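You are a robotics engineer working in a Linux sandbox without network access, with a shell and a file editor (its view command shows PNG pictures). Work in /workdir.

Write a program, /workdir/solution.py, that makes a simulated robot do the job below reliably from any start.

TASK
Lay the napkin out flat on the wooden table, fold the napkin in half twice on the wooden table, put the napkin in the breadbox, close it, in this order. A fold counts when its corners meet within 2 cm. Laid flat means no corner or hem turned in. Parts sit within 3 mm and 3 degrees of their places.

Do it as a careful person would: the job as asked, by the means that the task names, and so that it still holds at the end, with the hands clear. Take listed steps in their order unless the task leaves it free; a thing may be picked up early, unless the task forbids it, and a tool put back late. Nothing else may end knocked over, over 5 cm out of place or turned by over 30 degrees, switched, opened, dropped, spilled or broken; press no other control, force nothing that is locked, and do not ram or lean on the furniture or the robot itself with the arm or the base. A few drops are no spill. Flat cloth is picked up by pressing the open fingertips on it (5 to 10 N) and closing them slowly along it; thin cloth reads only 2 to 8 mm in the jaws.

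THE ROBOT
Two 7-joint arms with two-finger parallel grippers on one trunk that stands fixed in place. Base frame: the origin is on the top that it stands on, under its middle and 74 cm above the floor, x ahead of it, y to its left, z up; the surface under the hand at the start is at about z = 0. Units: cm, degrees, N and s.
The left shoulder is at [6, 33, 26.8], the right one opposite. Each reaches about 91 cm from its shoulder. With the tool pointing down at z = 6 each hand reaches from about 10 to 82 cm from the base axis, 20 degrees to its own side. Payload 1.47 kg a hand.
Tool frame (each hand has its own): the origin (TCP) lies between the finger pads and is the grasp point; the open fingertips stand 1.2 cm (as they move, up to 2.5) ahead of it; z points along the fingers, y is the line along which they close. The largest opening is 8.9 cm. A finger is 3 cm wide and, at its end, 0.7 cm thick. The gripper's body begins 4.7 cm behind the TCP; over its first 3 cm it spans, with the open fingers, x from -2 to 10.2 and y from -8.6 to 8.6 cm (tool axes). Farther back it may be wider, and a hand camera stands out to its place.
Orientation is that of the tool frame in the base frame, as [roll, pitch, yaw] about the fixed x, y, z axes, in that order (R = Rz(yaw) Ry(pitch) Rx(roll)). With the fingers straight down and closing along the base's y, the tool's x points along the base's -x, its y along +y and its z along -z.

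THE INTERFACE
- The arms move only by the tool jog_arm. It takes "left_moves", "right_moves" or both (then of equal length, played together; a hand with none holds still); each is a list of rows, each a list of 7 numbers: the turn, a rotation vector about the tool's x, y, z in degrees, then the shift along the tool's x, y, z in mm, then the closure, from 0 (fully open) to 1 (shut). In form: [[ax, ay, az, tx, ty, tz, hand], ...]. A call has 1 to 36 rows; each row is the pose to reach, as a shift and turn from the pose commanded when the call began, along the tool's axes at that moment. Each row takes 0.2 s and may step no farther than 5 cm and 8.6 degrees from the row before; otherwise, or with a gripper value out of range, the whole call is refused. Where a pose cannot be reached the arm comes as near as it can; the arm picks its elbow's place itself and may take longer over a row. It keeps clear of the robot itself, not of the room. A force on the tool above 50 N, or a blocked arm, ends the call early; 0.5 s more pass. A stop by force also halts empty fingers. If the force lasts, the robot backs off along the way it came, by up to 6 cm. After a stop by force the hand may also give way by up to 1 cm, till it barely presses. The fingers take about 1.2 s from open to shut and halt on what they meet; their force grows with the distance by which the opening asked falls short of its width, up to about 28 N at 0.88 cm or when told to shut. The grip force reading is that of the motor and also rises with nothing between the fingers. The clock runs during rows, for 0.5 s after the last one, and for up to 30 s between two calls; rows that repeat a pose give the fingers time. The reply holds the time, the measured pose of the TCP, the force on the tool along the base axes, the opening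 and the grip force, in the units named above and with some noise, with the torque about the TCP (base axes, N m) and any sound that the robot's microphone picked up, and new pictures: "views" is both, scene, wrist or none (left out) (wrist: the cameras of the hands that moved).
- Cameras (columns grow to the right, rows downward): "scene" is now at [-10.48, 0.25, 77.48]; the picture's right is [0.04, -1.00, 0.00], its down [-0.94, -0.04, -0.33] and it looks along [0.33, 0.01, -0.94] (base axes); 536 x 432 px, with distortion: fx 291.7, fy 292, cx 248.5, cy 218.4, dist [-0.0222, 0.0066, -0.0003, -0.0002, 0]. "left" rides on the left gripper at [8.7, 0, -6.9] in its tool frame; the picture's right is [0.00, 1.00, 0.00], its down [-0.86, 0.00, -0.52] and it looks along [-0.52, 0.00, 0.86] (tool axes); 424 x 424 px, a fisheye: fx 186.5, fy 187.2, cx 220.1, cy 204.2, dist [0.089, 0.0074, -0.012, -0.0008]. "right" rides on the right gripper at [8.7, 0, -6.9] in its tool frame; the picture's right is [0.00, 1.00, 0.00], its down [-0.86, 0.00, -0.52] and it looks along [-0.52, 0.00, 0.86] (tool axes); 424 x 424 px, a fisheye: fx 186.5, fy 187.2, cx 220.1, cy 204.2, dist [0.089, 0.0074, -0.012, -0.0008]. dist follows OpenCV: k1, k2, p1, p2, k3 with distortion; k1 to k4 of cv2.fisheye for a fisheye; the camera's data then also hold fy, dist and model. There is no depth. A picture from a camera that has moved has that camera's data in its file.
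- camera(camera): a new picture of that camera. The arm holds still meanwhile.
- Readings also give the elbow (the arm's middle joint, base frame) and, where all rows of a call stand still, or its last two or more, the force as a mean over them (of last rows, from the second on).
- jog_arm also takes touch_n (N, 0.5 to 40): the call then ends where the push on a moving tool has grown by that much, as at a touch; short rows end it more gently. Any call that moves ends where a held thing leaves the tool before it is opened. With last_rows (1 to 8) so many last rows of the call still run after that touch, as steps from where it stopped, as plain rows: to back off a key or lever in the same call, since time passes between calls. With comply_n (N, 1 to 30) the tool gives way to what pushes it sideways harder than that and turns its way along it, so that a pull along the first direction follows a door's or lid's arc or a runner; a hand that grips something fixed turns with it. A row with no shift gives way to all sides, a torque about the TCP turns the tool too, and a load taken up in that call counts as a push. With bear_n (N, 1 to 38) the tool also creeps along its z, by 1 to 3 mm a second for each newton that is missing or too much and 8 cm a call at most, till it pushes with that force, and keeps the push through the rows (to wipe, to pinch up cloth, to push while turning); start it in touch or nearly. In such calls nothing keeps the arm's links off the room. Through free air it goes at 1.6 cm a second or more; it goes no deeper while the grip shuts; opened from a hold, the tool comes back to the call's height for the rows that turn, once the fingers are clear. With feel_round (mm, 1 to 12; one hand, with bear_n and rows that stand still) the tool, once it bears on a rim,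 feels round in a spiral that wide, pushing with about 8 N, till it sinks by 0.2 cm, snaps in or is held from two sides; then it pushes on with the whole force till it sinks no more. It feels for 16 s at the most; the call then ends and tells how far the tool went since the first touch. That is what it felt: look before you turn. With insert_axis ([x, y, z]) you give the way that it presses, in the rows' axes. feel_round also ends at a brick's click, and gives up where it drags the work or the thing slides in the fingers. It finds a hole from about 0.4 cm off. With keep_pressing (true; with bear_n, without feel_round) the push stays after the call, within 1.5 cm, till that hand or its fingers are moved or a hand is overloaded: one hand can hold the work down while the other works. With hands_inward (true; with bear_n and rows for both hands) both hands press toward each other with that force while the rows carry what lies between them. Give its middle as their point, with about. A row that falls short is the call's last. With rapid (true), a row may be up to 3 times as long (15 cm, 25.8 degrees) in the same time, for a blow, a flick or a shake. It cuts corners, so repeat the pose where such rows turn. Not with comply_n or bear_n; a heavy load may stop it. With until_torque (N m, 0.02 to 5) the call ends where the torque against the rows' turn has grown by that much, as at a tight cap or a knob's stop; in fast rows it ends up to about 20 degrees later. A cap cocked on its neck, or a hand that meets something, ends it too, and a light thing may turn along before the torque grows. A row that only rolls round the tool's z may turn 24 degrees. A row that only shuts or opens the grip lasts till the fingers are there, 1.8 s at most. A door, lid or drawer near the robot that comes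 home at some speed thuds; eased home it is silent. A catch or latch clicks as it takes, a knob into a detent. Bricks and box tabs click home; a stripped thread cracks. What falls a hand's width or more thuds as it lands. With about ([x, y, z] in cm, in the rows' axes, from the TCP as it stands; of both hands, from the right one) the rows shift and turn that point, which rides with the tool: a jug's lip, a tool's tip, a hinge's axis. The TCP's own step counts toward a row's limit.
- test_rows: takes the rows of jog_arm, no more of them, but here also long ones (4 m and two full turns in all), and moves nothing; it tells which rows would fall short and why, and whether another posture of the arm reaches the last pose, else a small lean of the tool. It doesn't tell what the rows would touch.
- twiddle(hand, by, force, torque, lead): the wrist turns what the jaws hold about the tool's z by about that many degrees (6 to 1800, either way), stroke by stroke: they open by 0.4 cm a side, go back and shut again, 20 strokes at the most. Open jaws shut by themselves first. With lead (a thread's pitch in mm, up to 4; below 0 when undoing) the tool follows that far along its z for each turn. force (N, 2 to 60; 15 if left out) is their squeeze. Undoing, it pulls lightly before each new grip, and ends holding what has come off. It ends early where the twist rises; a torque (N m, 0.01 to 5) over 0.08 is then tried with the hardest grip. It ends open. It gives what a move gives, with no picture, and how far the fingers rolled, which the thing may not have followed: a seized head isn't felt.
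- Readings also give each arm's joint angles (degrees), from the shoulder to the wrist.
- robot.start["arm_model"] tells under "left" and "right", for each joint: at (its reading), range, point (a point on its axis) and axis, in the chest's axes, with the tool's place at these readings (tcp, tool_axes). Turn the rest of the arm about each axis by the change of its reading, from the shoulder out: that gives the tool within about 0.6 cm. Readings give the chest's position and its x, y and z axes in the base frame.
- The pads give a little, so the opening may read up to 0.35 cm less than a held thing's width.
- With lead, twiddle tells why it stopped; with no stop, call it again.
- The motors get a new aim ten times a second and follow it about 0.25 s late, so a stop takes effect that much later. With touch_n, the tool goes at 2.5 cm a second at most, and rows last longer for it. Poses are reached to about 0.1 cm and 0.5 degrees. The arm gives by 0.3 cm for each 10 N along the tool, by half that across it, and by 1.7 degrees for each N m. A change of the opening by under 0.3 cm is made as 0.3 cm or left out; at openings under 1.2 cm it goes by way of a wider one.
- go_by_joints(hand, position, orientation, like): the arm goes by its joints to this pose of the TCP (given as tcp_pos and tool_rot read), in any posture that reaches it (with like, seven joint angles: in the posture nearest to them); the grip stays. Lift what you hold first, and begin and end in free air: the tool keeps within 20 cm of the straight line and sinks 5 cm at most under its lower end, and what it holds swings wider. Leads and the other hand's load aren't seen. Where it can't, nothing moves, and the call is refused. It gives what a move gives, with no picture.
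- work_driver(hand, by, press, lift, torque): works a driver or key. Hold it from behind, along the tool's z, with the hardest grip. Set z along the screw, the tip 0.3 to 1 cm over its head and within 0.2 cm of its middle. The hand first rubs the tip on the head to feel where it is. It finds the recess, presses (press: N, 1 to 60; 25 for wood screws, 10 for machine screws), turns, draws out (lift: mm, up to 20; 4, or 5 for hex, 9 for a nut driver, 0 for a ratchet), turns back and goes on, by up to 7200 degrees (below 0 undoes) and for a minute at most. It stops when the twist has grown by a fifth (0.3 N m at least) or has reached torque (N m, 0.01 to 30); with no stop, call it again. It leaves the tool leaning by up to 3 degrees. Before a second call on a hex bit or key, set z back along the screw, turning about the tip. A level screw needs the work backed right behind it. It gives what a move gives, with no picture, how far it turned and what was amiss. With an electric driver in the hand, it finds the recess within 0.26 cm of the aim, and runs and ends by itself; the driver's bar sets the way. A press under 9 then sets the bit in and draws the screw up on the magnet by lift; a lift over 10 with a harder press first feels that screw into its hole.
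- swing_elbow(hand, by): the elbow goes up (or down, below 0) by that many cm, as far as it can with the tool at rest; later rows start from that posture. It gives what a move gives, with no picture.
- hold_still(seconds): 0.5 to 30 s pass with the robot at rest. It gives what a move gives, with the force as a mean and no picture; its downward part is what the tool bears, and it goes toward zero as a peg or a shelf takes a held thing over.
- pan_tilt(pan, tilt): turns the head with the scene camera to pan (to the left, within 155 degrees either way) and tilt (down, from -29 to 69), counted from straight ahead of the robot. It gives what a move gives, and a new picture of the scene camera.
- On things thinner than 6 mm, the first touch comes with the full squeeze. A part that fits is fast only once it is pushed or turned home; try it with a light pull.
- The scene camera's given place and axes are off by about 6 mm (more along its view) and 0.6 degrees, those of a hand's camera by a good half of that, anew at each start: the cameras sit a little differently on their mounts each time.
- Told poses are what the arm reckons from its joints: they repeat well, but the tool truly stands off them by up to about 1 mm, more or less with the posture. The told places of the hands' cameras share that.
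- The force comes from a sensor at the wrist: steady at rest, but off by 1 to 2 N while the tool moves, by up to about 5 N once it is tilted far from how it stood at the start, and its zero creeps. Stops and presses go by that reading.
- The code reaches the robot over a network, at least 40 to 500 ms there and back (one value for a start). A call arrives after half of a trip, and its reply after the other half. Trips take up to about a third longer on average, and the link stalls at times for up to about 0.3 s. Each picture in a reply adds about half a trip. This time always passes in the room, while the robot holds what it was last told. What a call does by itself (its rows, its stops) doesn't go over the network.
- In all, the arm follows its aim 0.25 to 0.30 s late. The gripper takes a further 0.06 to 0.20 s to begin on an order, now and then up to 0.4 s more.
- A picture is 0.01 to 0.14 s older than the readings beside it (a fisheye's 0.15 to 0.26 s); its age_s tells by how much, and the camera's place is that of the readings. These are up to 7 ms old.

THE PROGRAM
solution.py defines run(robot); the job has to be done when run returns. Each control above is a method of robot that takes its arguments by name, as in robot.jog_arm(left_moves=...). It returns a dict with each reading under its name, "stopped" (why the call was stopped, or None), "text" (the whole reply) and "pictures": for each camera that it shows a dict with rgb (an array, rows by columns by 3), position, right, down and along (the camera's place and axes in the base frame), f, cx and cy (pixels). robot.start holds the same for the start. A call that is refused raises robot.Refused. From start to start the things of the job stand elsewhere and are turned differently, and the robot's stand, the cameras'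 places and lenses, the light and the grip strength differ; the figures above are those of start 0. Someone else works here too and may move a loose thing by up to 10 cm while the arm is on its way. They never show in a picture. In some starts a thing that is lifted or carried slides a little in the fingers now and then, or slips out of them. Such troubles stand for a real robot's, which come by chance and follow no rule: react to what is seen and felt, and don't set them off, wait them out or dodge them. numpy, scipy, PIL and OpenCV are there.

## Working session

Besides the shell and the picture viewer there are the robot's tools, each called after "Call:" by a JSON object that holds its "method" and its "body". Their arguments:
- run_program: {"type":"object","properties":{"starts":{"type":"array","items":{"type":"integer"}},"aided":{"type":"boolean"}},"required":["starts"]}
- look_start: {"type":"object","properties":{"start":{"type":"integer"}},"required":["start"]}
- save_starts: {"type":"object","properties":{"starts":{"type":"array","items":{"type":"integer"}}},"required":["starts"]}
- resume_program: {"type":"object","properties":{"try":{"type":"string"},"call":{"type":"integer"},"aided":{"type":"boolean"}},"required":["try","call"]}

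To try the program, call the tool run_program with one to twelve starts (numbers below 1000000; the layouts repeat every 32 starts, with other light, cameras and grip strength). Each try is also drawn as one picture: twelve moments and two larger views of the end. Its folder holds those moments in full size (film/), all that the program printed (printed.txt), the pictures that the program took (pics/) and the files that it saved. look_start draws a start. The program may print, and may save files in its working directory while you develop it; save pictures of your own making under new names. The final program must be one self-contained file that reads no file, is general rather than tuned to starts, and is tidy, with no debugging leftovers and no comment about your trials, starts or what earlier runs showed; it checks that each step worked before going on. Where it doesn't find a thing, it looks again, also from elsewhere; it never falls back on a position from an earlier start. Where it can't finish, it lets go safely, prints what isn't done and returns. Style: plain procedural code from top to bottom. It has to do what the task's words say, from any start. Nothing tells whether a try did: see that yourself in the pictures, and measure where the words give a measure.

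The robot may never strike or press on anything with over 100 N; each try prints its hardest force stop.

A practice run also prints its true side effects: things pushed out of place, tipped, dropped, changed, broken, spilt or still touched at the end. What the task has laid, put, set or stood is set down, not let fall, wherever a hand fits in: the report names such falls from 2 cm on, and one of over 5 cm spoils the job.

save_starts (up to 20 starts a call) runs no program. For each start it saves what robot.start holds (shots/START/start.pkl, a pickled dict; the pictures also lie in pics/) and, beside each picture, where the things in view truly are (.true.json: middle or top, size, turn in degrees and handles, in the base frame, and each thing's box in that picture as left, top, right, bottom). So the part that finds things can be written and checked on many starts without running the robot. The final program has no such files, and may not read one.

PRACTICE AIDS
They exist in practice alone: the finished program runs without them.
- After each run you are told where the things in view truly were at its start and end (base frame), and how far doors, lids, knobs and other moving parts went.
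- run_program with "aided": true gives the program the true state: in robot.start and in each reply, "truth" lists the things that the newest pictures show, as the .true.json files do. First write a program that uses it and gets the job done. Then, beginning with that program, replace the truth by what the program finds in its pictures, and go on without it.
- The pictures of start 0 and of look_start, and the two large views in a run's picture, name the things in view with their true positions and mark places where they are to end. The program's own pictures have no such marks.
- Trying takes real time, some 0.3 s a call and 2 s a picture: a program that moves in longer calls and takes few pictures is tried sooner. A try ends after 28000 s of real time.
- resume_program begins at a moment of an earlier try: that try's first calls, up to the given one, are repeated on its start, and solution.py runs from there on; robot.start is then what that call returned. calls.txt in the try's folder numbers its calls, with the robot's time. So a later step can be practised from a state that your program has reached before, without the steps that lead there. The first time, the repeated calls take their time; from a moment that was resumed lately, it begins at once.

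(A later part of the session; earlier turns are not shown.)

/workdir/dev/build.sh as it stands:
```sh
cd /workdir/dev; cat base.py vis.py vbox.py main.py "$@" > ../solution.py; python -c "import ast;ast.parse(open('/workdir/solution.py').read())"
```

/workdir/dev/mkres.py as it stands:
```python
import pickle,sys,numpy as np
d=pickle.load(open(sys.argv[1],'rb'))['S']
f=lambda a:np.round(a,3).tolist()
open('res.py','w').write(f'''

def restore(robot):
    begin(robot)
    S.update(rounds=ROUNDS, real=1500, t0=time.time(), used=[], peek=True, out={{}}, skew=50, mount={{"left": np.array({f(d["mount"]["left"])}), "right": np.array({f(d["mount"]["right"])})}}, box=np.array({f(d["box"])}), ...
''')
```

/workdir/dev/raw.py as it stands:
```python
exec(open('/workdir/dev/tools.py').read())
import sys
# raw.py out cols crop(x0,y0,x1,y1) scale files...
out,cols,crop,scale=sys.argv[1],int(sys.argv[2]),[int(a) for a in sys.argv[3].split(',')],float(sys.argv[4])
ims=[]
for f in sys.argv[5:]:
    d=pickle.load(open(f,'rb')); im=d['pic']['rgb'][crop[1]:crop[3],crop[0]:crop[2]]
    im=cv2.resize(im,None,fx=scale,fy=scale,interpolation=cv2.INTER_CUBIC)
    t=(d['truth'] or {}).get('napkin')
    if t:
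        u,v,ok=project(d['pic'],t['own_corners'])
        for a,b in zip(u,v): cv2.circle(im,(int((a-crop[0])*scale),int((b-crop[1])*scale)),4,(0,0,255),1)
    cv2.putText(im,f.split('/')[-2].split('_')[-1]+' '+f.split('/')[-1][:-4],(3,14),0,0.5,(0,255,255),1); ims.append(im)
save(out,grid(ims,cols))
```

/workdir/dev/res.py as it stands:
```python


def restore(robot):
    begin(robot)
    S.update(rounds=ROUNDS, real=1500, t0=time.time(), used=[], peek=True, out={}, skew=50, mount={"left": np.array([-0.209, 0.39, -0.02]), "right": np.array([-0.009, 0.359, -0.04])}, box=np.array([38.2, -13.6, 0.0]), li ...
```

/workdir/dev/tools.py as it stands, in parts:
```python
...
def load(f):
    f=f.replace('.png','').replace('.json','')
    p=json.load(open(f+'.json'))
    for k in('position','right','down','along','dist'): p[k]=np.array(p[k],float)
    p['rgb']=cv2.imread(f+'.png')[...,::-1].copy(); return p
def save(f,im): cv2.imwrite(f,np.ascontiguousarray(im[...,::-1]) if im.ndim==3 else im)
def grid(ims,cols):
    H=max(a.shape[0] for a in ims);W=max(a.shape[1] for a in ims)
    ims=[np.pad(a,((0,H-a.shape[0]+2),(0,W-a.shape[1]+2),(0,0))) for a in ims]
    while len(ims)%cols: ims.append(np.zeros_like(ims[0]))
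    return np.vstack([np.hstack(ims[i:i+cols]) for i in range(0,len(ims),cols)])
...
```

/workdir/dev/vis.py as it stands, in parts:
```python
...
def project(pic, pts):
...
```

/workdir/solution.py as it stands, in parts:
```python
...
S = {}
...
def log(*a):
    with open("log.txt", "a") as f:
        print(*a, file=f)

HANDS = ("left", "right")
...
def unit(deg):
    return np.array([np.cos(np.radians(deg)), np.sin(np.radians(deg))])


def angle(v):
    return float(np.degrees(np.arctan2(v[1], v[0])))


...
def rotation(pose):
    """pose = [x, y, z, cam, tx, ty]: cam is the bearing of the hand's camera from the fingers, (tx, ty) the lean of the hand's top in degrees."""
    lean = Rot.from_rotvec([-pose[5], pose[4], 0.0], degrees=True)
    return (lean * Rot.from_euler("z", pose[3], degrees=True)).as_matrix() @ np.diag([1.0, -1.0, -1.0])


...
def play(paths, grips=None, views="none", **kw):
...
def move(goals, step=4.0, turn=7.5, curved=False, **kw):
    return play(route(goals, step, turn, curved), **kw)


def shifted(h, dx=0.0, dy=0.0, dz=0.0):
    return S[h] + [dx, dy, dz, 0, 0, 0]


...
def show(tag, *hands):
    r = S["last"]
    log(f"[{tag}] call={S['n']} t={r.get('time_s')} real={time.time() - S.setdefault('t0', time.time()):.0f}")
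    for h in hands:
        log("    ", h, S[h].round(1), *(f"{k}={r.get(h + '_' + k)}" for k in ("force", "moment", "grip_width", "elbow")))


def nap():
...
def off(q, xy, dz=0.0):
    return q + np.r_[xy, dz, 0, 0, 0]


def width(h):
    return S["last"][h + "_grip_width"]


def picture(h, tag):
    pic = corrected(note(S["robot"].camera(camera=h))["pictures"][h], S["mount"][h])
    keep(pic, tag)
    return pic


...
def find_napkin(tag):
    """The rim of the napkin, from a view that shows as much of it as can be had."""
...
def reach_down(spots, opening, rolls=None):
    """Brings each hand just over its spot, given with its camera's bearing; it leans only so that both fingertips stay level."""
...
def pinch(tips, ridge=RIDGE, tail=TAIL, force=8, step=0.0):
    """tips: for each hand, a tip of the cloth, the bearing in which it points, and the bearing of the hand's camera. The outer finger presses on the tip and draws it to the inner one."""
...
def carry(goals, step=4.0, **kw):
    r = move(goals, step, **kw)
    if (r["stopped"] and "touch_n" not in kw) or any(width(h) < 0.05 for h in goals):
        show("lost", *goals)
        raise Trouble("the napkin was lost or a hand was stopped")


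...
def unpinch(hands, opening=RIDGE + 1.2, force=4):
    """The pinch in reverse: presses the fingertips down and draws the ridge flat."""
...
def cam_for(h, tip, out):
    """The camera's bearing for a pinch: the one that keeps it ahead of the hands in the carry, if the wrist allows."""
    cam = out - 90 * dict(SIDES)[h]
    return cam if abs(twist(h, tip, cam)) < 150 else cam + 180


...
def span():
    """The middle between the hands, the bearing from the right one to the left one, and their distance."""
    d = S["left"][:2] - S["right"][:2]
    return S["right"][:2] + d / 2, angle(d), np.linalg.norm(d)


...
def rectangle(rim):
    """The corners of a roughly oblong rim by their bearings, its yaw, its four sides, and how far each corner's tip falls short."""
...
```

View /tmp/a.png

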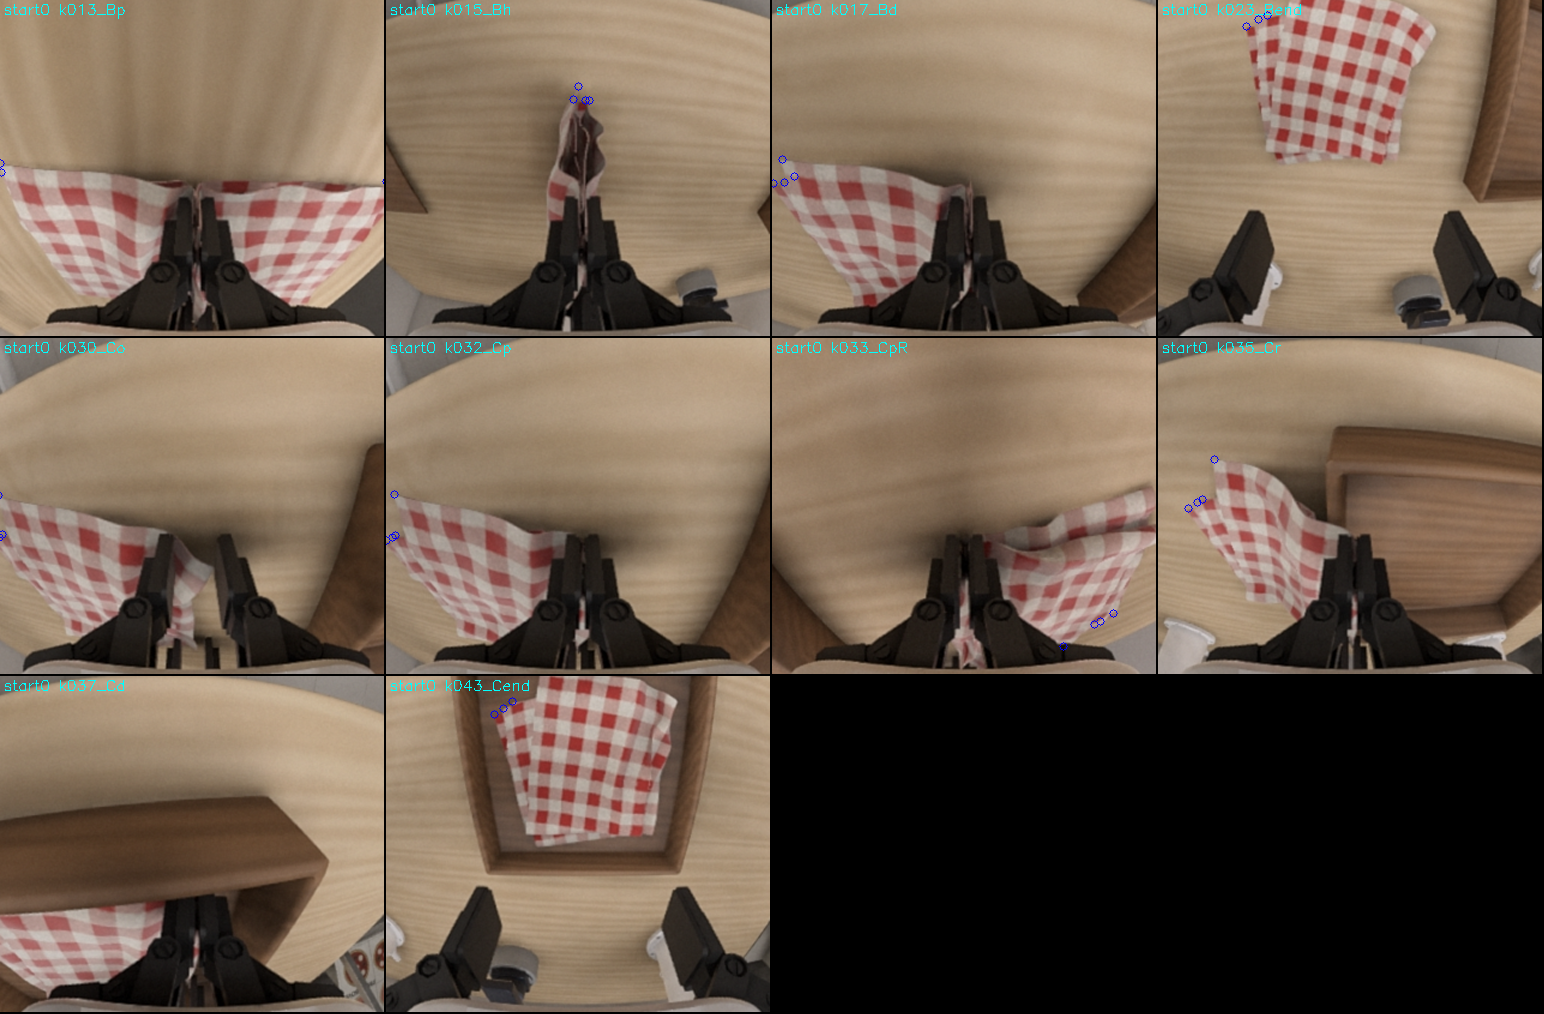

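```bash
cd /workdir/runs; for s in 1 5 8 28; do echo "=== $s"; grep -E "^->|napkin|rect|tail|TROUBLE|^\[(hang|u[0-9]+)\]" 035_start$s/log.txt | python -c "
import sys,re,ast,numpy as np
tag=''
for l in sys.stdin:
    m=re.match(r'\s+napkin (\[\[.*?\]\]) ([\d.]+) ([\d.]+)',l)
    if m:
        k=np.array(ast.literal_eval(m.group(1))); o=float(m.group(2))
        sides=np.linalg.norm(k-np.roll(k,-1,0),axis=1)
        if tag.startswith('[u') and o>0.8: print('  ',tag,o,' '.join('(%.0f,%.0f,%.1f)'%tuple(p) for p in k),sides.round(1)); 
        if tag.startswith('[u'): tag=''
    elif l.startswith('['): tag=l.split()[0]
    elif l.startswith('->'): print(l[:22].strip())
    elif 'rect' in l:
        if float(l.split('area')[1].split()[0])>900: print('      ',l[l.index('yaw'):].strip())
    elif 'TROUBLE' in l: print(l.strip())
"; done
```

```text
=== 1
-> drape [27.5 52. ] 1
-> long way {'right':
-> spread 0.86 1 {'rig
   [u04] 0.91 (26,40,0.3) (29,7,0.1) (54,11,1.6) (59,42,0.1) [33.5 25.8 31.8 33.8]
       yaw 3 sides [33.1 33.3 31.  31.7] short [-0.2 -0.1  0.4  1.1] area 1055 dent 1.2
-> spread 1.26 -1 {'ri
   [u05] 0.96 (25,41,0.1) (26,10,0.1) (58,7,0.3) (58,42,0.1) [31.5 33.  34.4 33.7]
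       yaw -1 sides [33.2 33.8 33.8 34.1] short [0.2 1.1 1.3 0.4] area 1130 dent 1.2
-> press [-135]
   [u06] 0.97 (23,39,0.1) (23,7,0.1) (57,6,0.3) (57,40,0.1) [32.1 33.3 34.2 33.9]
       yaw -1 sides [33.5 33.8 34.  33.9] short [0.1 1.3 0.6 0.5] area 1135 dent 1.4
-> spread 1.25 1 {'rig
   [u07] 0.97 (25,40,0.2) (27,8,0.1) (60,7,0.5) (59,41,0.1) [31.5 33.1 34.2 34. ]
       yaw 1 sides [33.5 33.3 33.4 34.2] short [ 0.2  1.2  1.1 -0.2] area 1122 dent 1.3
-> press [135]
   [u08] 0.95 (24,42,0.3) (26,9,0.1) (59,9,0.5) (58,42,0.1) [32.5 33.  33.4 34.3]
       yaw 0 sides [33.9 33.8 33.6 33.5] short [0.1 1.  1.  0.2] area 1129 dent 0.8
=== 5
-> drape [23.4 49.4] 1
-> spread 0.72 -1 {'ri
       yaw 6 sides [27.8 32.7 29.4 34.1] short [0.3 1.3 3.3 0.5] area 940 dent 2.3
-> spread 1.24 1 {'rig
   [u04] 0.96 (54,49,0.1) (22,47,0.1) (21,15,0.1) (54,16,0.1) [31.9 32.  33.1 33.1]
       yaw 0 sides [33.  33.  32.6 33.4] short [0.9 1.  0.3 0.4] area 1104 dent 0.8
-> spread 1.21 -1 {'ri
   [u05] 0.96 (52,51,0.1) (20,47,0.1) (19,17,0.1) (53,17,0.1) [31.9 30.5 33.6 33.7]
       yaw 2 sides [33.2 33.7 33.3 34. ] short [0.8 2.4 0.4 0.3] area 1115 dent 2.1
-> press [135]
   [u06] 0.98 (51,51,0.1) (19,49,0.1) (19,17,0.1) (52,17,0.1) [32.8 31.8 33.2 33.8]
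       yaw 2 sides [33.9 33.5 33.3 34.3] short [0.8 1.8 0.4 0.3] area 1137 dent 1.4
-> spread 1.25 1 {'rig
   [u07] 0.98 (54,50,0.1) (21,47,0.1) (20,15,0.4) (54,15,0.1) [32.7 32.4 33.7 34.4]
       yaw 0 sides [33.7 34.  33.6 34.3] short [0.2 1.9 0.5 0.4] area 1150 dent 1.7
-> press [135]
   [u08] 0.99 (53,51,0.1) (20,49,0.1) (19,16,0.6) (53,16,0.1) [33.1 32.5 34.  34.2]
       yaw 1 sides [34.  34.2 33.6 34.3] short [0.5 2.  0.5 0.3] area 1158 dent 1.6
-> spread 1.09 1 {'rig
   [u09] 0.95 (20,49,0.1) (22,16,0.1) (50,17,0.1) (54,49,0.1) [33.  27.4 32.4 34.4]
       yaw 1 sides [34.  34.3 31.7 34.2] short [0.2 1.5 1.2 2.5] area 1118 dent 1.8
-> spread 1.07 -1 {'ri
   [u10] 0.97 (19,48,0.2) (20,16,0.1) (53,17,0.7) (51,51,0.2) [31.8 32.9 34.1 32.8]
       yaw 3 sides [32.7 33.7 33.8 34.4] short [0.4 1.  0.5 0.4] area 1131 dent 1.4
-> spread 1.24 1 {'rig
   [u11] 0.94 (21,48,0.6) (23,16,0.1) (54,15,0.4) (54,49,0.4) [32.3 30.7 34.3 33.1]
       yaw 2 sides [33.4 32.4 32.4 34.3] short [0.8 0.3 0.8 0.2] area 1093 dent 1.9
-> spread 1.11 -1 {'ri
   [u12] 1.0 (20,49,0.1) (21,17,0.1) (54,16,0.5) (54,50,0.4) [32.7 32.9 34.2 33.7]
       yaw 0 sides [33.6 33.  33.9 34.6] short [0.6 0.9 0.8 0.5] area 1147 dent 0.8
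TROUBLE: a pinch came up empty
=== 8
-> drape [28.6 55.8] -
-> spread 0.67 1 {'rig
   [u03] 0.81 (28,39,0.1) (53,39,2.1) (57,12,0.1) (34,9,0.1) [24.9 27.3 22.7 31.1]
       yaw 3 sides [29.4 33.8 28.8 32.5] short [0.4 0.3 2.2 1.7] area 960 dent 1.7
-> spread 0.97 -1 {'ri
   [u04] 0.96 (25,35,0.1) (58,38,0.1) (55,4,0.3) (25,9,0.1) [33.2 33.9 30.5 26.1]
       yaw -5 sides [33.6 32.1 33.7 33.9] short [0.1 1.2 2.1 0.8] area 1121 dent 1.5
-> spread 0.8 -1 {'rig
   [u05] 0.96 (27,38,0.1) (60,39,0.1) (55,5,0.4) (25,12,0.1) [32.5 34.3 30.9 26.5]
       yaw -7 sides [33.4 32.7 33.6 34.2] short [0.5 2.7 1.9 0.7] area 1120 dent 1.9
-> spread 1.25 1 {'rig
   [u06] 0.98 (26,41,0.1) (60,42,0.1) (60,8,0.5) (28,11,0.1) [33.2 34.  31.3 30.4]
       yaw 0 sides [33.4 33.6 33.6 34.4] short [0.1 0.8 2.  0.4] area 1136 dent 1.4
-> press [-135]
   [u07] 0.99 (24,40,0.5) (58,40,0.1) (58,6,0.5) (26,8,0.1) [34.  33.6 31.6 31.2]
       yaw 0 sides [33.7 34.2 33.8 34. ] short [0.1 0.5 2.  0.4] area 1147 dent 1.4
-> spread 1.15 1 {'rig
TROUBLE: a pinch came up empty
   [u08] 0.94 (24,39,0.5) (58,40,0.1) (56,8,0.4) (27,9,0.1) [34.2 32.3 29.8 30.9]
       yaw -1 sides [33.7 33.9 31.9 34.2] short [0.1 0.4 2.  1.2] area 1107 dent 1.6
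-> spread 1.11 1 {'rig
   [u09] 0.95 (26,41,0.6) (59,41,0.1) (60,8,0.3) (29,10,0.1) [33.2 33.4 31.4 30.8]
       yaw 1 sides [33.4 33.9 33.2 34. ] short [0.6 0.4 2.2 0.1] area 1122 dent 1.4
-> press [-135]
   [u10] 0.98 (23,39,0.6) (57,40,0.1) (58,6,0.3) (26,8,0.1) [33.9 33.7 31.8 31.2]
       yaw 1 sides [33.8 34.1 33.8 34. ] short [0.2 0.4 2.  0.2] area 1144 dent 1.4
-> spread 1.16 1 {'rig
   [u11] 0.97 (25,41,0.7) (59,42,0.1) (58,9,0.1) (28,10,0.1) [34.4 33.1 30.8 31.1]
       yaw -1 sides [33.9 34.2 33.4 33.9] short [-0.   0.4  2.1  1. ] area 1143 dent 1.4
-> press [-135]
   [u12] 0.98 (23,39,0.6) (57,40,0.1) (57,6,0.1) (25,8,0.1) [34.3 33.5 31.4 31.3]
       yaw -1 sides [33.9 34.2 33.8 33.8] short [-0.   0.5  2.1  0.6] area 1149 dent 1.4
-> spread 1.16 1 {'rig
TROUBLE: the napkin would not lie flat
=== 28
-> drape [25.7 50.4] -
-> long way {'right':
-> spread 0.81 1 {'rig
       yaw 2 sides [30.1 30.9 33.4 27.6] short [-1.6  1.5  0.3  0.1] area 929 dent 1.4
-> spread 1.08 1 {'rig
TROUBLE: a pinch came up empty
       yaw 0 sides [31.  30.4 33.6 27.8] short [-1.   1.4  0.7  0.2] area 933 dent 1.3
-> spread 1.1 1 {'righ
   [u06] 0.94 (25,43,0.1) (59,42,0.1) (60,8,0.1) (26,10,0.1) [33.6 34.2 34.  33.3]
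       yaw -1 sides [33.5 33.3 33.5 33.8] short [ 0.3  0.1  0.8 -0.2] area 1117 dent 0.5
TROUBLE: the napkin was lost or a hand was stopped
-> spread 0.53 1 {'rig
   [u08] 0.81 (28,7,1.2) (56,10,1.5) (52,40,0.3) (29,40,0.9) [27.9 29.5 23.5 33.5]
       yaw -1 sides [28.6 33.4 30.4 32.5] short [-0.1 -0.2 -0.3  2.2] area 962 dent 1.5
-> spread 1.24 -1 {'ri
   [u09] 0.94 (27,14,0.1) (59,10,2.0) (59,44,0.4) (25,42,0.4) [32.9 33.7 34.6 27.7]
       yaw 3 sides [34.  30.5 33.1 34.2] short [ 0.3 -0.   0.1  0.5] area 1093 dent 0.6
-> spread 1.14 1 {'rig
   [u10] 0.92 (58,8,0.1) (58,40,0.1) (25,38,0.4) (30,5,0.3) [32.4 32.9 33.6 28.3]
       yaw 5 sides [33.4 33.5 30.2 33.8] short [0.5 0.4 0.4 0.4] area 1066 dent 0.5
-> spread 1.26 -1 {'ri
   [u11] 0.98 (58,7,0.1) (58,40,0.1) (26,41,0.1) (24,7,0.2) [33.9 32.8 33.7 34.4]
       yaw -1 sides [33.8 34.  34.2 34.1] short [0.5 1.3 0.3 0.3] area 1156 dent 0.8
-> press [135]
TROUBLE: the napkin would not lie flat
```

```bash
cd /workdir/runs; grep -A4 -E "^\[hang\]" 035_start8/log.txt | grep -E "hang|napkin|left|right" | cut -c1-170 | tail -28; ls 035_start8/*.pkl | tail -30 | xargs -n1 basename | tr '\n' ' '; cat ../dev/flatv.py
```

```text
[hang] call=38 t=79.2 real=259
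     left [ 24.3  37.4  36.1 -28.4  16.    3.7] force=[0.0, 0.1, -0.1] moment=[-0.02, -0.01, -0.01] grip_width=0.16 elbow=[-9.81, 36.7, 51.79]
     right [24.3 12.8 36.1 28.2  0.2  0.2] force=[0.0, 0.3, -0.2] moment=[-0.02, 0.01, -0.01] grip_width=0.36 elbow=[10.1, -26.97, 55.71]
     napkin [[22.1, 38.6, 4.8], [19.3, 38.4, 32.8], [24.1, 12.7, 33.2], [23.2, 6.6, 9.8]] 0.14 36.1 apart [24.2 26.1 28.1 32.4 38.5 39.4]
[hang] call=57 t=117.4 real=380
     left [62.6 37.4 36.  27.5 -0.   0. ] force=[-0.2, -0.1, -0.2] moment=[0.01, -0.04, 0.0] grip_width=0.16 elbow=[21.21, 33.0, 52.4]
     right [ 62.6  12.7  35.9 -27.9 -21.9 -17.7] force=[0.4, 0.0, -0.3] moment=[0.0, 0.07, 0.0] grip_width=0.2 elbow=[24.1, -23.59, 48.5]
     napkin [[60.8, 37.0, 32.3], [63.2, 35.2, 0.9], [62.6, 6.6, 10.0], [62.6, 15.6, 30.6]] 0.18 35.0 apart [21.5 22.5 30.  31.5 35.6 37.7]
[hang] call=77 t=157.3 real=516
     left [62.7 37.4 35.9 27.8  0.  -0.1] force=[-0.4, 0.1, -0.3] moment=[-0.03, -0.06, -0.02] grip_width=0.2 elbow=[21.21, 33.18, 52.4]
     right [ 62.6  14.2  36.  -27.7 -22.8 -18.8] force=[0.2, 0.1, -0.2] moment=[0.0, 0.03, -0.01] grip_width=0.2 elbow=[24.1, -22.81, 48.21]
     napkin [[62.8, 37.8, 31.1], [65.6, 39.9, 2.7], [68.7, 7.1, 8.0], [63.1, 16.9, 31.0]] 0.16 34.8 apart [20.9 25.6 28.6 33.4 36.6 38.9]
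[hang] call=96 t=197.5 real=643
     left [ 24.3  37.2  36.  -27.8  15.5   3.8] force=[0.2, 0.0, -0.4] moment=[0.0, 0.04, 0.0] grip_width=0.24 elbow=[-9.9, 34.0, 52.02]
     right [24.3 11.7 35.9 28.1  0.3  0.1] force=[-0.2, 0.5, 0.2] moment=[-0.05, -0.03, -0.02] grip_width=0.16 elbow=[8.69, -27.6, 55.99]
     napkin [[22.9, 40.7, 5.6], [24.2, 37.0, 32.0], [26.1, 10.7, 31.6], [22.7, 11.8, 4.7]] 0.17 35.1 apart [26.4 26.7 27.1 28.9 37.2 39.8]
[hang] call=139 t=281.4 real=891
     left [ 24.4  37.3  36.  -27.5  15.6   4.1] force=[-0.2, 0.2, -0.2] moment=[-0.02, -0.04, 0.0] grip_width=0.2 elbow=[-9.79, 33.99, 51.99]
     right [24.3 12.8 36.1 27.1  0.4  0.2] force=[0.3, 0.4, 0.6] moment=[-0.05, 0.04, -0.01] grip_width=0.2 elbow=[9.48, -26.81, 55.7]
     napkin [[21.7, 42.9, 6.0], [24.3, 37.6, 32.4], [25.9, 12.0, 32.6], [23.6, 12.2, 5.5]] 0.19 35.3 apart [25.7 27.1 27.2 30.8 37.  41. ]
[hang] call=167 t=336.1 real=1038
     left [ 24.3  37.4  36.  -27.9  15.9   3.7] force=[0.1, 0.4, -0.4] moment=[-0.08, 0.02, 0.0] grip_width=0.24 elbow=[-9.7, 34.31, 51.99]
     right [24.3 12.1 36.  28.   0.1  0. ] force=[0.2, 0.7, 0.4] moment=[-0.08, 0.05, 0.01] grip_width=0.16 elbow=[8.79, -27.4, 55.9]
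     napkin [[21.1, 42.7, 5.8], [24.0, 37.6, 32.5], [26.2, 11.6, 31.6], [22.5, 11.8, 5.4]] 0.18 35.3 apart [26.1 26.5 27.3 30.9 37.4 40.7]
[hang] call=197 t=391.2 real=1194
     left [ 24.3  37.3  36.  -28.   15.4   4. ] force=[-0.2, 0.4, 0.0] moment=[-0.06, -0.04, 0.01] grip_width=0.24 elbow=[-9.89, 34.5, 52.0]
     right [24.2 12.1 36.1 28.1  0.2 -0.2] force=[0.3, 0.6, 0.6] moment=[-0.06, 0.05, -0.02] grip_width=0.2 elbow=[8.71, -27.41, 55.9]
     napkin [[21.8, 41.6, 5.6], [24.2, 37.7, 32.3], [25.0, 12.1, 32.1], [22.8, 10.6, 6.7]] 0.18 35.3 apart [25.5 25.6 27.1 31.  37.3 39.8]
k040_dl.pkl k046_u03.pkl k055_pl.pkl k059_dl.pkl k065_u04.pkl k074_pl.pkl k079_dl.pkl k085_u05.pkl k094_pl.pkl k098_dl.pkl k104_u06.pkl k110_s.pkl k111_s.pkl k115_u07.pkl k129_u08.pkl k137_pl.pkl k141_dl.pkl k147_u09.pkl k153_s.pkl k154_s.pkl k158_u10.pkl k165_pl.pkl k169_dl.pkl k175_u11.pkl k181_s.pkl k182_s.pkl k186_u12.pkl k195_pl.pkl k199_dl.pkl k206_last.pkl exec(open('/workdir/dev/tools.py').read())
import sys
ims=[]
for f in sys.argv[2:]:
    d=pickle.load(open(f,'rb')); S.update(d.get('S',{})); v=top_view(d['pic'],0.1); m=cloth_mask(v); o=outline(m); c=(o.max(0)+o.min(0))/2
    k=d['truth']['napkin']['own_corners']
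    a=to_px(c+20).astype(int); sc=3.6
    im=cv2.resize(np.clip(v['rgb'],0,255).astype(np.uint8)[a[1]:a[1]+200,a[0]:a[0]+200],None,fx=sc,fy=sc,interpolation=cv2.INTER_CUBIC)
    px=lambda p:tuple(((to_px(p)-a+0.5)*sc-0.5).round().astype(int).tolist())
    for p in o[::2]: cv2.circle(im,px(p),0,(0,0,0),-1)
    for i in range(4): cv2.line(im,px(k[i][:2]),px(k[i-1][:2]),(0,0,255),1)
    ims.append(im)
save(sys.argv[1],grid(ims,2))
```

```bash
cd /workdir; cat > dev/corner.py <<'EOF'
exec(open('/workdir/dev/tools.py').read())
import sys
# corner.py out cols file:idx ...
ims=[]
for a in sys.argv[3:]:
    f,i=a.split(':'); d=pickle.load(open(f,'rb')); k=np.array(d['truth']['napkin']['own_corners'])
    u,v,ok=project(d['pic'],k[int(i)][None]); r=40; sc=4
    M=np.array([[sc,0,sc*(r-u[0])],[0,sc,sc*(r-v[0])]],float)
    im=cv2.warpAffine(d['pic']['rgb'],M,(2*r*sc,2*r*sc),flags=cv2.INTER_CUBIC)
    cv2.circle(im,(r*sc,r*sc),4,(0,0,255),1)
    cv2.putText(im,f.split('/')[-2].split('_')[-1]+' '+f.split('/')[-1][:-4]+' c'+i+' z%.1f'%k[int(i)][2],(3,14),0,0.5,(0,255,255),1); ims.append(im)
save(sys.argv[1],grid(ims,int(sys.argv[2])))
EOF
R=runs/035_start8; python dev/corner.py /tmp/a.png 4 $R/k104_u06.pkl:3 $R/k110_s.pkl:3 $R/k115_u07.pkl:3 $R/k147_u09.pkl:3 $R/k153_s.pkl:3 $R/k085_u05.pkl:3 $(ls runs/035_start5/k*_u06.pkl):1 $(ls runs/035_start5/k*_u08.pkl):1 $(ls runs/035_start1/k*_u05.pkl):1 $(ls runs/035_start1/k*_u06.pkl):1 $(ls runs/035_start28/k*_u11.pkl):1 $(ls runs/035_start5/k*_u12.pkl):1; ls runs/035_start8/film | head -20
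```

```text
00_0s.png
01_26s.png
02_43s.png
03_68s.png
04_96s.png
05_122s.png
06_144s.png
07_181s.png
08_225s.png
09_281s.png
10_334s.png
11_410s.png
```

View /tmp/a.png

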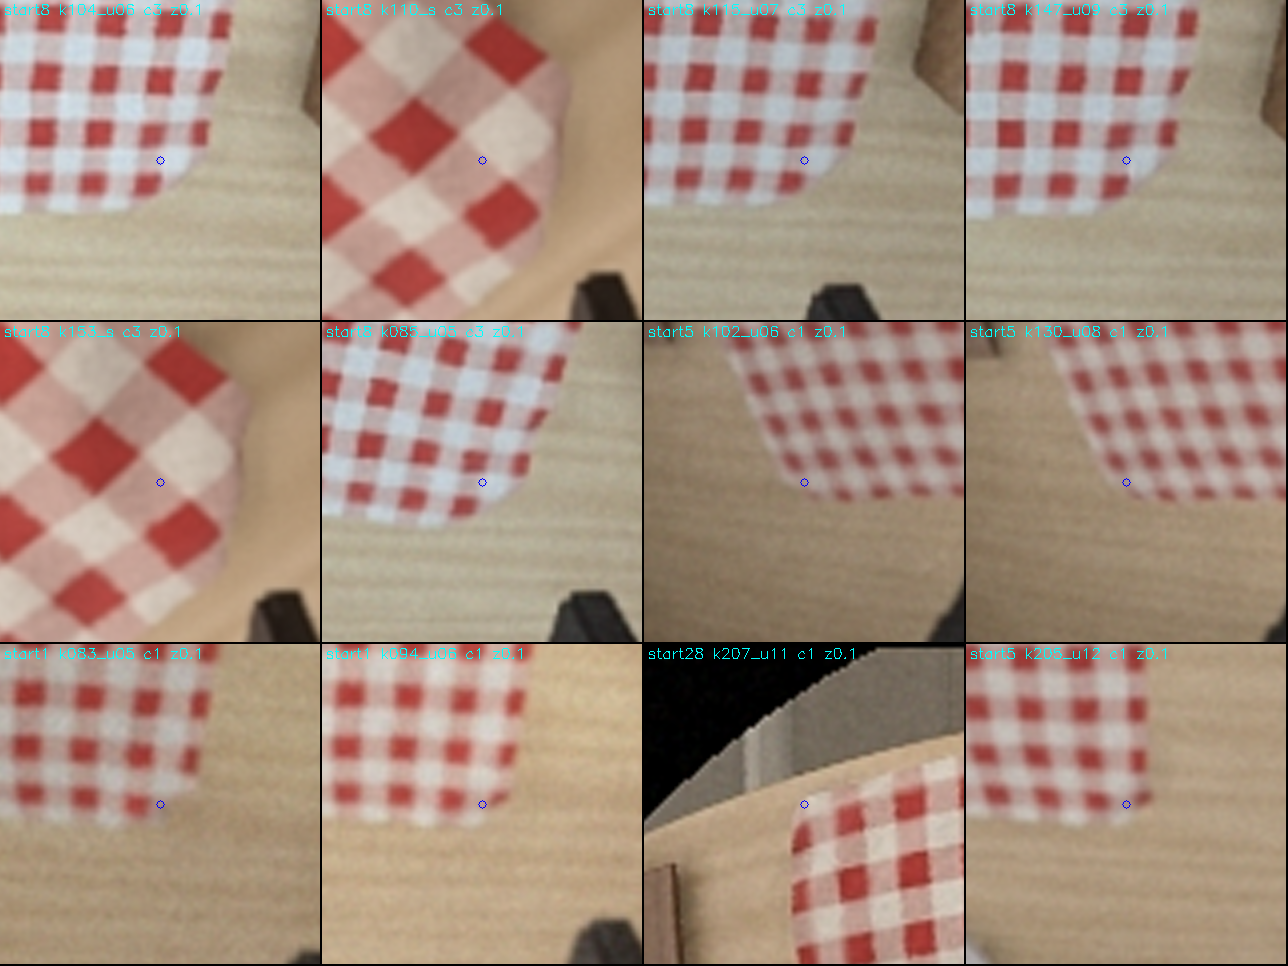

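```bash
cd /workdir/runs/035_start8; python -c "
import cv2
a=cv2.imread('film/09_281s.png');b=cv2.imread('film/10_334s.png');print(a.shape)
import numpy as np
cv2.imwrite('/tmp/a.png',np.hstack([a,b]))"
```

```text
(400, 640, 3)
```

View /tmp/a.png

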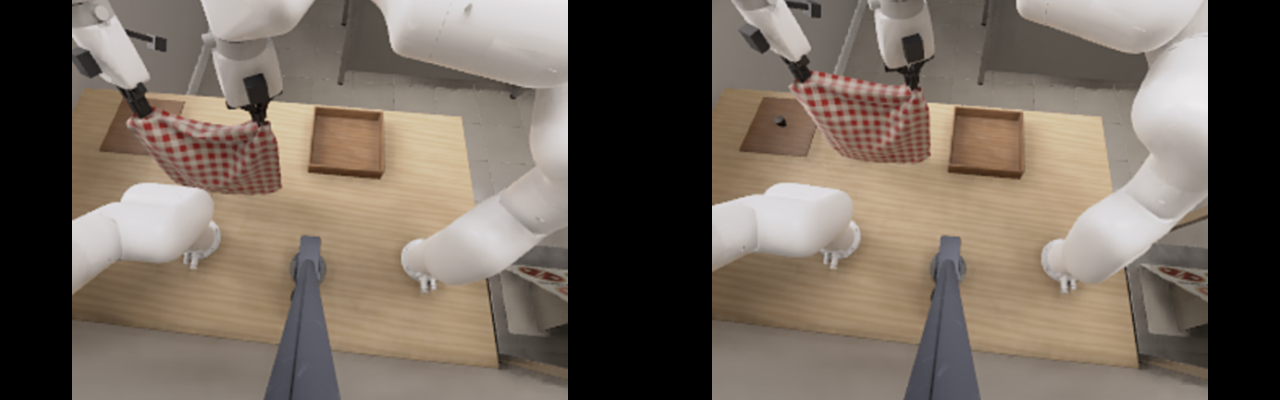

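```bash
cd /workdir/dev; python mkres.py ../runs/035_start8/k158_u10.pkl; cat > r12.py <<'EOF'


def state(tag, h, i):
    picture(h, tag)
    k = np.array(S["truth"]["napkin"]["own_corners"])
    d = k[i] - (S[h][:3] + 2.5 * rotation(S[h])[:, 2])
    log("  ==", tag, "call", S["n"], "w", width(h), "out %.1f side %.1f up %.1f" % (d[:2] @ unit(S["o"]), d[:2] @ unit(S["o"] + 90), d[2]), "z", k[i][2], "sides", np.linalg.norm(k - np.roll(k, -1, 0), axis=1).round(1))


def untuck(r, c, h, i, lean, tag):
    out, depth = c + r["yaw"], r["short"][c]
    S["o"], u = out, unit(out)
    tip = r["corners"][c] - u * (2 * depth - 0.2)
    pinch({h: (tip, out, cam_for(h, tip, out))}, 3.4)
    state(tag + "p", h, i)
    q = S[h]
    def pose(s, z, t):
        return q + np.r_[u * (s - 2.5 * unit(t)[1]), z - 2.5 * (1 - unit(t)[0]), 0, -u * t]
    carry({h: [pose(-1, 3, 0), pose(-1, 2 * depth + 2.5, 0)]}, 2)
    state(tag + "u", h, i)
    carry({h: [pose(-1, 2 * depth + 2, lean)]}, 2)
    state(tag + "l", h, i)
    carry({h: [pose(-2.5, depth + 0.8, lean)]}, 1)
    state(tag + "m", h, i)
    carry({h: [pose(-4.5, 0.8, lean)]}, 1)
    state(tag + "d", h, i)
    carry({h: [pose(-3.5, 0.6, 0), pose(0, 0.4, 0)]}, 1.5)
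    state(tag + "b", h, i)
    unpinch([h])


def run(robot):
    restore(robot)
    S["peek"] = False
    try:
        r = rectangle(find_napkin("u01")["rim"])
        for k, lean in enumerate((40, 55)):
            if r["short"][-135] > 0.9:
                untuck(r, -135, "right", 3, lean, "U%d" % k)
                r = rectangle(find_napkin("u02")["rim"])
        c = r["corners"]
        for k in range(2):
            c = r["corners"]
            d1, d2 = np.linalg.norm(c[45] - c[-135]), np.linalg.norm(c[135] - c[-45])
            log("diag", d1, d2)
            ends = {"left": 45, "right": -135} if d1 < d2 else {"left": 135, "right": -45}
            outs = {h: angle(c[e] - c[ends["right" if h == "left" else "left"]]) for h, e in ends.items()}
            spots = {h: c[e] - 4.5 * unit(outs[h]) for h, e in ends.items()}
            reach_down({h: (spots[h], cam_for(h, spots[h], outs[h])) for h in HANDS}, 0.4)
            play({h: [S[h]] * 5 for h in HANDS}, bear_n=4)
            for j in range(3):
                play({h: [off(S[h], unit(outs[h]) * t) for t in (0.2, 0.4, 0.4, 0.4)] for h in HANDS}, bear_n=4)
                picture("left", "pull"); k4 = np.array(nap()["own_corners"]); show("pull", *HANDS)
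                log("   d02 d13", np.linalg.norm(k4[0] - k4[2]).round(1), np.linalg.norm(k4[1] - k4[3]).round(1), "gap", span()[2].round(2))
            move({h: shifted(h, dz=5) for h in HANDS}, 2.5)
            r = rectangle(find_napkin("u03")["rim"])
    except Trouble as e:
        log("   TROUBLE:", e)
EOF
sh build.sh res.py r12.py; python -c "import ast;ast.parse(open('/workdir/solution.py').read())"
```

```text
(no output)
```

Call:
{"method": "resume_program", "body": {"try": "035_start8", "call": 158, "aided": true}}

```text
start 8: the program ran to its end; ended at 427 s after 78 calls; force stops 0; side effects: none; picture: runs/044_start8/film.png
truly, at the start (base frame, cm): napkin middle [15.6, 60.9, 1.7], its own corners [[13.1, 63.4, 0.1], [19.9, 69.5, 0.8], [25.3, 55.9, 0.1], [6.4, 52.1, 0.1]], 29% lying open; wooden table top [20.3, 21.0, 0.0], turned -90.0 degrees; breadbox inside top [43.3, -9.0, 0.6], turned 90.0 degrees; breadbox lid middle [44.3, 63.0, 2.1], turned 90.0 degrees; breadbox middle [43.3, -9.0, 2.5], turned 90.0 degrees
truly, at the end (base frame, cm): napkin middle [38.8, 20.6, 0.4], its own corners [[20.7, 36.7, 0.2], [54.1, 36.8, 0.1], [55.5, 3.2, 1.2], [33.5, 14.6, 0.3]], 82% lying open; wooden table top [20.3, 21.0, 0.0], turned -90.0 degrees; breadbox inside top [43.3, -9.0, 0.6], turned 90.0 degrees; breadbox lid middle [44.3, 63.0, 2.1], turned 90.0 degrees; breadbox middle [43.3, -9.0, 2.5], turned 90.0 degrees
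```

```bash
cd /workdir/runs/044_start8; cat log.txt | cut -c1-200; cd /workdir;  python dev/raw.py /tmp/a.png 4 90,120,350,330 1.4 runs/044_start8/k*_U*.pkl
```

```text
[u01] call=2 t=317.5 real=5
     napkin [[23.4, 39.0, 0.6], [57.3, 39.7, 0.1], [58.2, 6.0, 0.3], [26.5, 8.0, 0.1]] 0.98 0.7 apart [31.2 31.8 33.7 33.9 44.2 48. ]
   rect {45: [57.1, 40.2], 135: [23.3, 39.9], -135: [23.7, 5.7], -45: [57.5, 6.1]} yaw 1 sides [33.8 34.2 33.8 34. ] short [0.4 0.4 2.  0.2] area 1145 dent 1.3
     press right 0.02 z 2.62
[pinch] call=7 t=328.7 real=29
     right [ 29.4  11.8   2.6 -44.   -0.1  -0.3] force=[-1.2, -0.6, 7.9] moment=[-0.18, 0.07, -0.02] grip_width=0.16 elbow=[18.69, -20.4, 50.61]
  == U0p call 8 w 0.16 out 1.5 side 0.3 up -0.1 z 0.0 sides [33.9 33.7 29.8 29. ]
  == U0u call 10 w 0.16 out -1.3 side 0.6 up -3.7 z 2.6 sides [34.  33.8 27.4 27.3]
   SHORT right 1.5058075821316579 [ 31.2  13.7   8.1 -44.   27.7  28.4] [ 30.4  12.6   8.6 -44.1   5.    4.9] ['right hand out of reach, approached as far as the arm can: row 2 (row 2: the arm would m
  == U0l call 12 w 0.16 out -1.0 side 0.7 up -3.6 z 2.5 sides [34.  33.8 27.5 27.6]
   SHORT right 4.756854675535397 [ 32.3  14.7   4.8 -44.   27.7  28.4] [ 30.4  12.6   8.6 -44.1   4.9   4.8] ['right hand out of reach, approached as far as the arm can: row 1 (row 1: the arm would me
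  == U0m call 14 w 0.16 out -1.1 side 0.7 up -3.5 z 2.6 sides [34.  33.8 27.5 27.6]
   SHORT right 7.586746228938258 [ 33.7  16.2   2.8 -44.   27.7  28.4] [ 30.4  12.6   8.6 -44.1   4.9   4.8] ['right hand out of reach, approached as far as the arm can: row 1 (row 1: the arm would me
  == U0d call 16 w 0.16 out -1.1 side 0.7 up -3.5 z 2.6 sides [34.  33.8 27.5 27.6]
  == U0b call 18 w 0.16 out -2.3 side 0.6 up -0.5 z 0.1 sides [33.9 33.6 27.3 27.2]
[unpinched] call=20 t=342.4 real=93
     right [ 27.8  10.1   2.6 -44.1  -0.1  -0.2] force=[0.4, 0.8, 0.7] moment=[-0.11, 0.08, -0.01] grip_width=4.88 elbow=[17.51, -21.2, 51.57]
[u02] call=24 t=347.3 real=107
     napkin [[22.4, 38.2, 0.6], [56.3, 38.7, 0.1], [57.1, 5.1, 0.3], [28.4, 10.2, 0.1]] 0.96 0.7 apart [28.6 29.2 33.6 33.9 39.9 48. ]
   rect {45: [56.1, 39.3], 135: [22.3, 38.9], -135: [23.2, 4.9], -45: [56.4, 5.3]} yaw 1 sides [33.8 34.1 33.3 34. ] short [0.5 0.4 3.8 0.1] area 1133 dent 2.6
     press right -0.08 z 2.61
[pinch] call=29 t=358.2 real=151
     right [ 31.4  13.4   2.6 -44.2   0.1  -0.2] force=[-1.0, -0.9, 8.1] moment=[-0.14, 0.06, -0.02] grip_width=0.16 elbow=[19.7, -19.4, 49.49]
  == U1p call 30 w 0.16 out 1.3 side 0.1 up -0.1 z 0.0 sides [33.8 33.6 27.4 26.9]
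  == U1u call 32 w 0.16 out -0.9 side 0.7 up -8.1 z 1.6 sides [34.  33.8 23.2 24.4]
   SHORT right 2.346713764726574 [ 33.5  15.6  11.1 -44.2  38.4  39.3] [ 32.1  14.1  12.2 -44.2   1.    0.7] ['right hand out of reach, approached as far as the arm can: row 1 (row 1: the arm would me
  == U1l call 34 w 0.16 out -0.1 side 0.7 up -8.7 z 1.0 sides [33.9 33.8 23.5 24.5]
   SHORT right 7.063767509517704 [ 34.6  16.7   6.1 -44.2  38.4  39.3] [ 32.1  14.1  12.2 -44.2   1.    0.7] ['right hand out of reach, approached as far as the arm can: row 1 (row 1: the arm would me
  == U1m call 36 w 0.16 out -0.4 side 0.6 up -8.7 z 1.0 sides [33.9 33.8 23.4 24.3]
   SHORT right 11.327457642688243 [ 36.   18.1   2.3 -44.2  38.4  39.3] [ 32.1  14.1  12.2 -44.2   1.    0.7] ['right hand out of reach, approached as far as the arm can: row 1 (row 1: the arm would m
  == U1d call 38 w 0.16 out -1.1 side 0.1 up -8.7 z 1.0 sides [33.9 33.8 23.7 23.6]
   SHORT right 9.261549546377216 [ 31.4  13.4   3.  -44.2   0.1  -0.2] [ 32.1  14.1  12.2 -44.2   1.    0.7] ['right hand out of reach, approached as far as the arm can: row 1 (row 1: the arm would me
  == U1b call 40 w 0.16 out -1.4 side 0.2 up -8.6 z 1.1 sides [33.9 33.8 23.5 23.6]
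[unpinched] call=42 t=370.6 real=242
     right [ 30.5  12.5  10.8 -44.2   0.9   0.9] force=[0.3, 0.6, 0.7] moment=[-0.09, 0.06, -0.01] grip_width=4.92 elbow=[16.3, -22.5, 52.7]
[u02] call=46 t=375.5 real=254
     napkin [[21.3, 35.5, 0.6], [55.2, 37.7, 0.1], [54.0, 3.8, 0.4], [32.9, 14.3, 1.7]] 0.8 5.5 apart [23.6 24.2 32.4 33.9 34.  45.5]
   rect {45: [55.2, 37.9], 135: [21.8, 37.2], -135: [21.2, 4.2], -45: [54.2, 4.8]} yaw 0 sides [33.4 33.  33.  33.1] short [0.3 0.6 9.9 0.2] area 954 dent 7.6
diag 47.885926164427744 45.81639206499376
     napkin [[21.3, 35.7, 0.6], [55.2, 37.7, 0.1], [54.2, 3.5, 0.3], [32.9, 14.3, 1.7]] 0.81 5.5 apart [23.9 24.4 32.4 34.  34.2 46. ]
[pull] call=53 t=388.7 real=291
     left [24.8 34.3  2.8 45.   8.6  8.8] force=[-0.3, -0.2, 4.8] moment=[-0.04, -0.08, -0.01] grip_width=0.36 elbow=[-0.31, 33.31, 55.89]
     right [51.3  7.8  2.6 45.1 -0.1 -0.3] force=[-0.3, 1.0, 3.6] moment=[-0.07, 0.07, -0.01] grip_width=0.32 elbow=[26.0, -20.49, 44.99]
   d02 d13 46.0 32.4 gap 37.49
     napkin [[21.1, 35.9, 0.6], [55.2, 37.7, 0.1], [54.5, 3.2, 0.3], [32.9, 14.3, 1.7]] 0.82 5.4 apart [24.3 24.6 32.4 34.2 34.5 46.7]
[pull] call=55 t=390.6 real=305
     left [24.5 34.6  2.8 45.   8.6  8.9] force=[-0.1, -0.4, 2.8] moment=[-0.06, -0.11, -0.01] grip_width=0.36 elbow=[-0.59, 33.21, 55.8]
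     right [51.6  7.5  2.6 45.1 -0.2 -0.4] force=[-0.1, 1.1, 3.7] moment=[-0.06, 0.09, -0.01] grip_width=0.32 elbow=[25.99, -20.7, 45.01]
   d02 d13 46.7 32.4 gap 38.28
     napkin [[20.8, 36.3, 0.5], [55.2, 37.5, 0.1], [54.8, 3.0, 0.4], [33.0, 14.4, 1.6]] 0.84 5.3 apart [24.6 25.1 32.1 34.4 34.5 47.6]
[pull] call=57 t=392.5 real=321
     left [24.2 34.9  2.8 45.   8.7  8.8] force=[-1.7, -1.1, 9.7] moment=[-0.04, -0.07, 0.01] grip_width=0.36 elbow=[-0.9, 33.09, 55.78]
     right [51.9  7.3  2.6 45.1 -0.2 -0.4] force=[-0.9, 0.7, 4.9] moment=[-0.09, 0.08, -0.02] grip_width=0.32 elbow=[26.1, -20.72, 45.0]
   d02 d13 47.6 32.1 gap 39.13
[u03] call=62 t=400.9 real=344
     napkin [[20.8, 36.3, 0.3], [55.1, 37.5, 0.1], [54.8, 3.1, 0.4], [33.0, 14.4, 1.6]] 0.84 5.3 apart [24.6 25.1 32.  34.3 34.4 47.5]
   rect {45: [54.8, 37.9], 135: [21.1, 37.3], -135: [21.6, 2.7], -45: [55.0, 4.2]} yaw 1 sides [33.8 34.5 33.4 33.8] short [ 0.5  0.5 11.   0. ] area 993 dent 8.1
diag 48.365934848217755 47.41005290237776
     napkin [[20.6, 36.6, 0.2], [55.1, 37.5, 0.1], [55.0, 3.0, 0.4], [33.1, 14.4, 1.5]] 0.84 5.1 apart [24.7 25.5 31.9 34.5 34.5 48.1]
[pull] call=69 t=413.9 real=385
     left [24.1 34.4  2.9 45.7 10.1 10.9] force=[-0.3, -1.1, 5.7] moment=[-0.06, -0.04, -0.03] grip_width=0.48 elbow=[-0.3, 33.08, 55.89]
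     right [52.   7.2  2.6 45.8 -0.1 -0.4] force=[-0.6, 0.9, 3.9] moment=[-0.03, 0.07, -0.02] grip_width=0.36 elbow=[26.31, -20.89, 44.9]
   d02 d13 48.1 31.9 gap 39.01
     napkin [[20.4, 36.8, 0.1], [54.8, 37.2, 0.1], [55.3, 3.0, 0.7], [33.4, 14.5, 1.0]] 0.84 4.8 apart [24.7 25.8 31.2 34.2 34.4 48.6]
[pull] call=71 t=415.8 real=399
     left [23.9 34.6  2.9 45.7 10.1 10.9] force=[0.3, -0.6, 4.2] moment=[-0.07, -0.1, -0.01] grip_width=0.48 elbow=[-0.52, 33.0, 55.82]
     right [52.3  6.9  2.6 45.7 -0.1 -0.4] force=[-0.4, 1.3, 4.0] moment=[-0.02, 0.06, -0.01] grip_width=0.36 elbow=[26.39, -20.99, 44.91]
   d02 d13 48.6 31.2 gap 39.7
     napkin [[20.0, 37.2, 0.1], [54.1, 36.8, 0.1], [55.6, 3.2, 1.4], [33.5, 14.6, 0.3]] 0.82 4.3 apart [24.9 26.3 30.3 33.7 34.1 49.2]
[pull] call=73 t=418.3 real=416
     left [23.4 35.   2.9 45.7 10.3 10.9] force=[-0.6, 0.2, 5.8] moment=[0.0, -0.08, -0.01] grip_width=0.36 elbow=[-0.8, 32.9, 55.82]
     right [52.6  6.6  2.6 45.7 -0.1 -0.4] force=[-0.5, 1.7, 4.0] moment=[-0.04, 0.04, -0.01] grip_width=0.36 elbow=[26.5, -21.12, 44.91]
   d02 d13 49.2 30.3 gap 40.73
[u03] call=78 t=426.6 real=438
     napkin [[20.7, 36.7, 0.2], [54.1, 36.8, 0.1], [55.5, 3.2, 1.2], [33.5, 14.6, 0.3]] 0.82 4.3 apart [24.8 25.5 30.3 33.4 33.6 48.3]
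   rect {45: [54.1, 37.0], 135: [21.2, 37.3], -135: [20.8, 3.0], -45: [55.2, 3.5]} yaw 0 sides [32.9 34.3 34.4 33.6] short [ 0.3  0.  11.7 -0.3] area 974 dent 8.8
```

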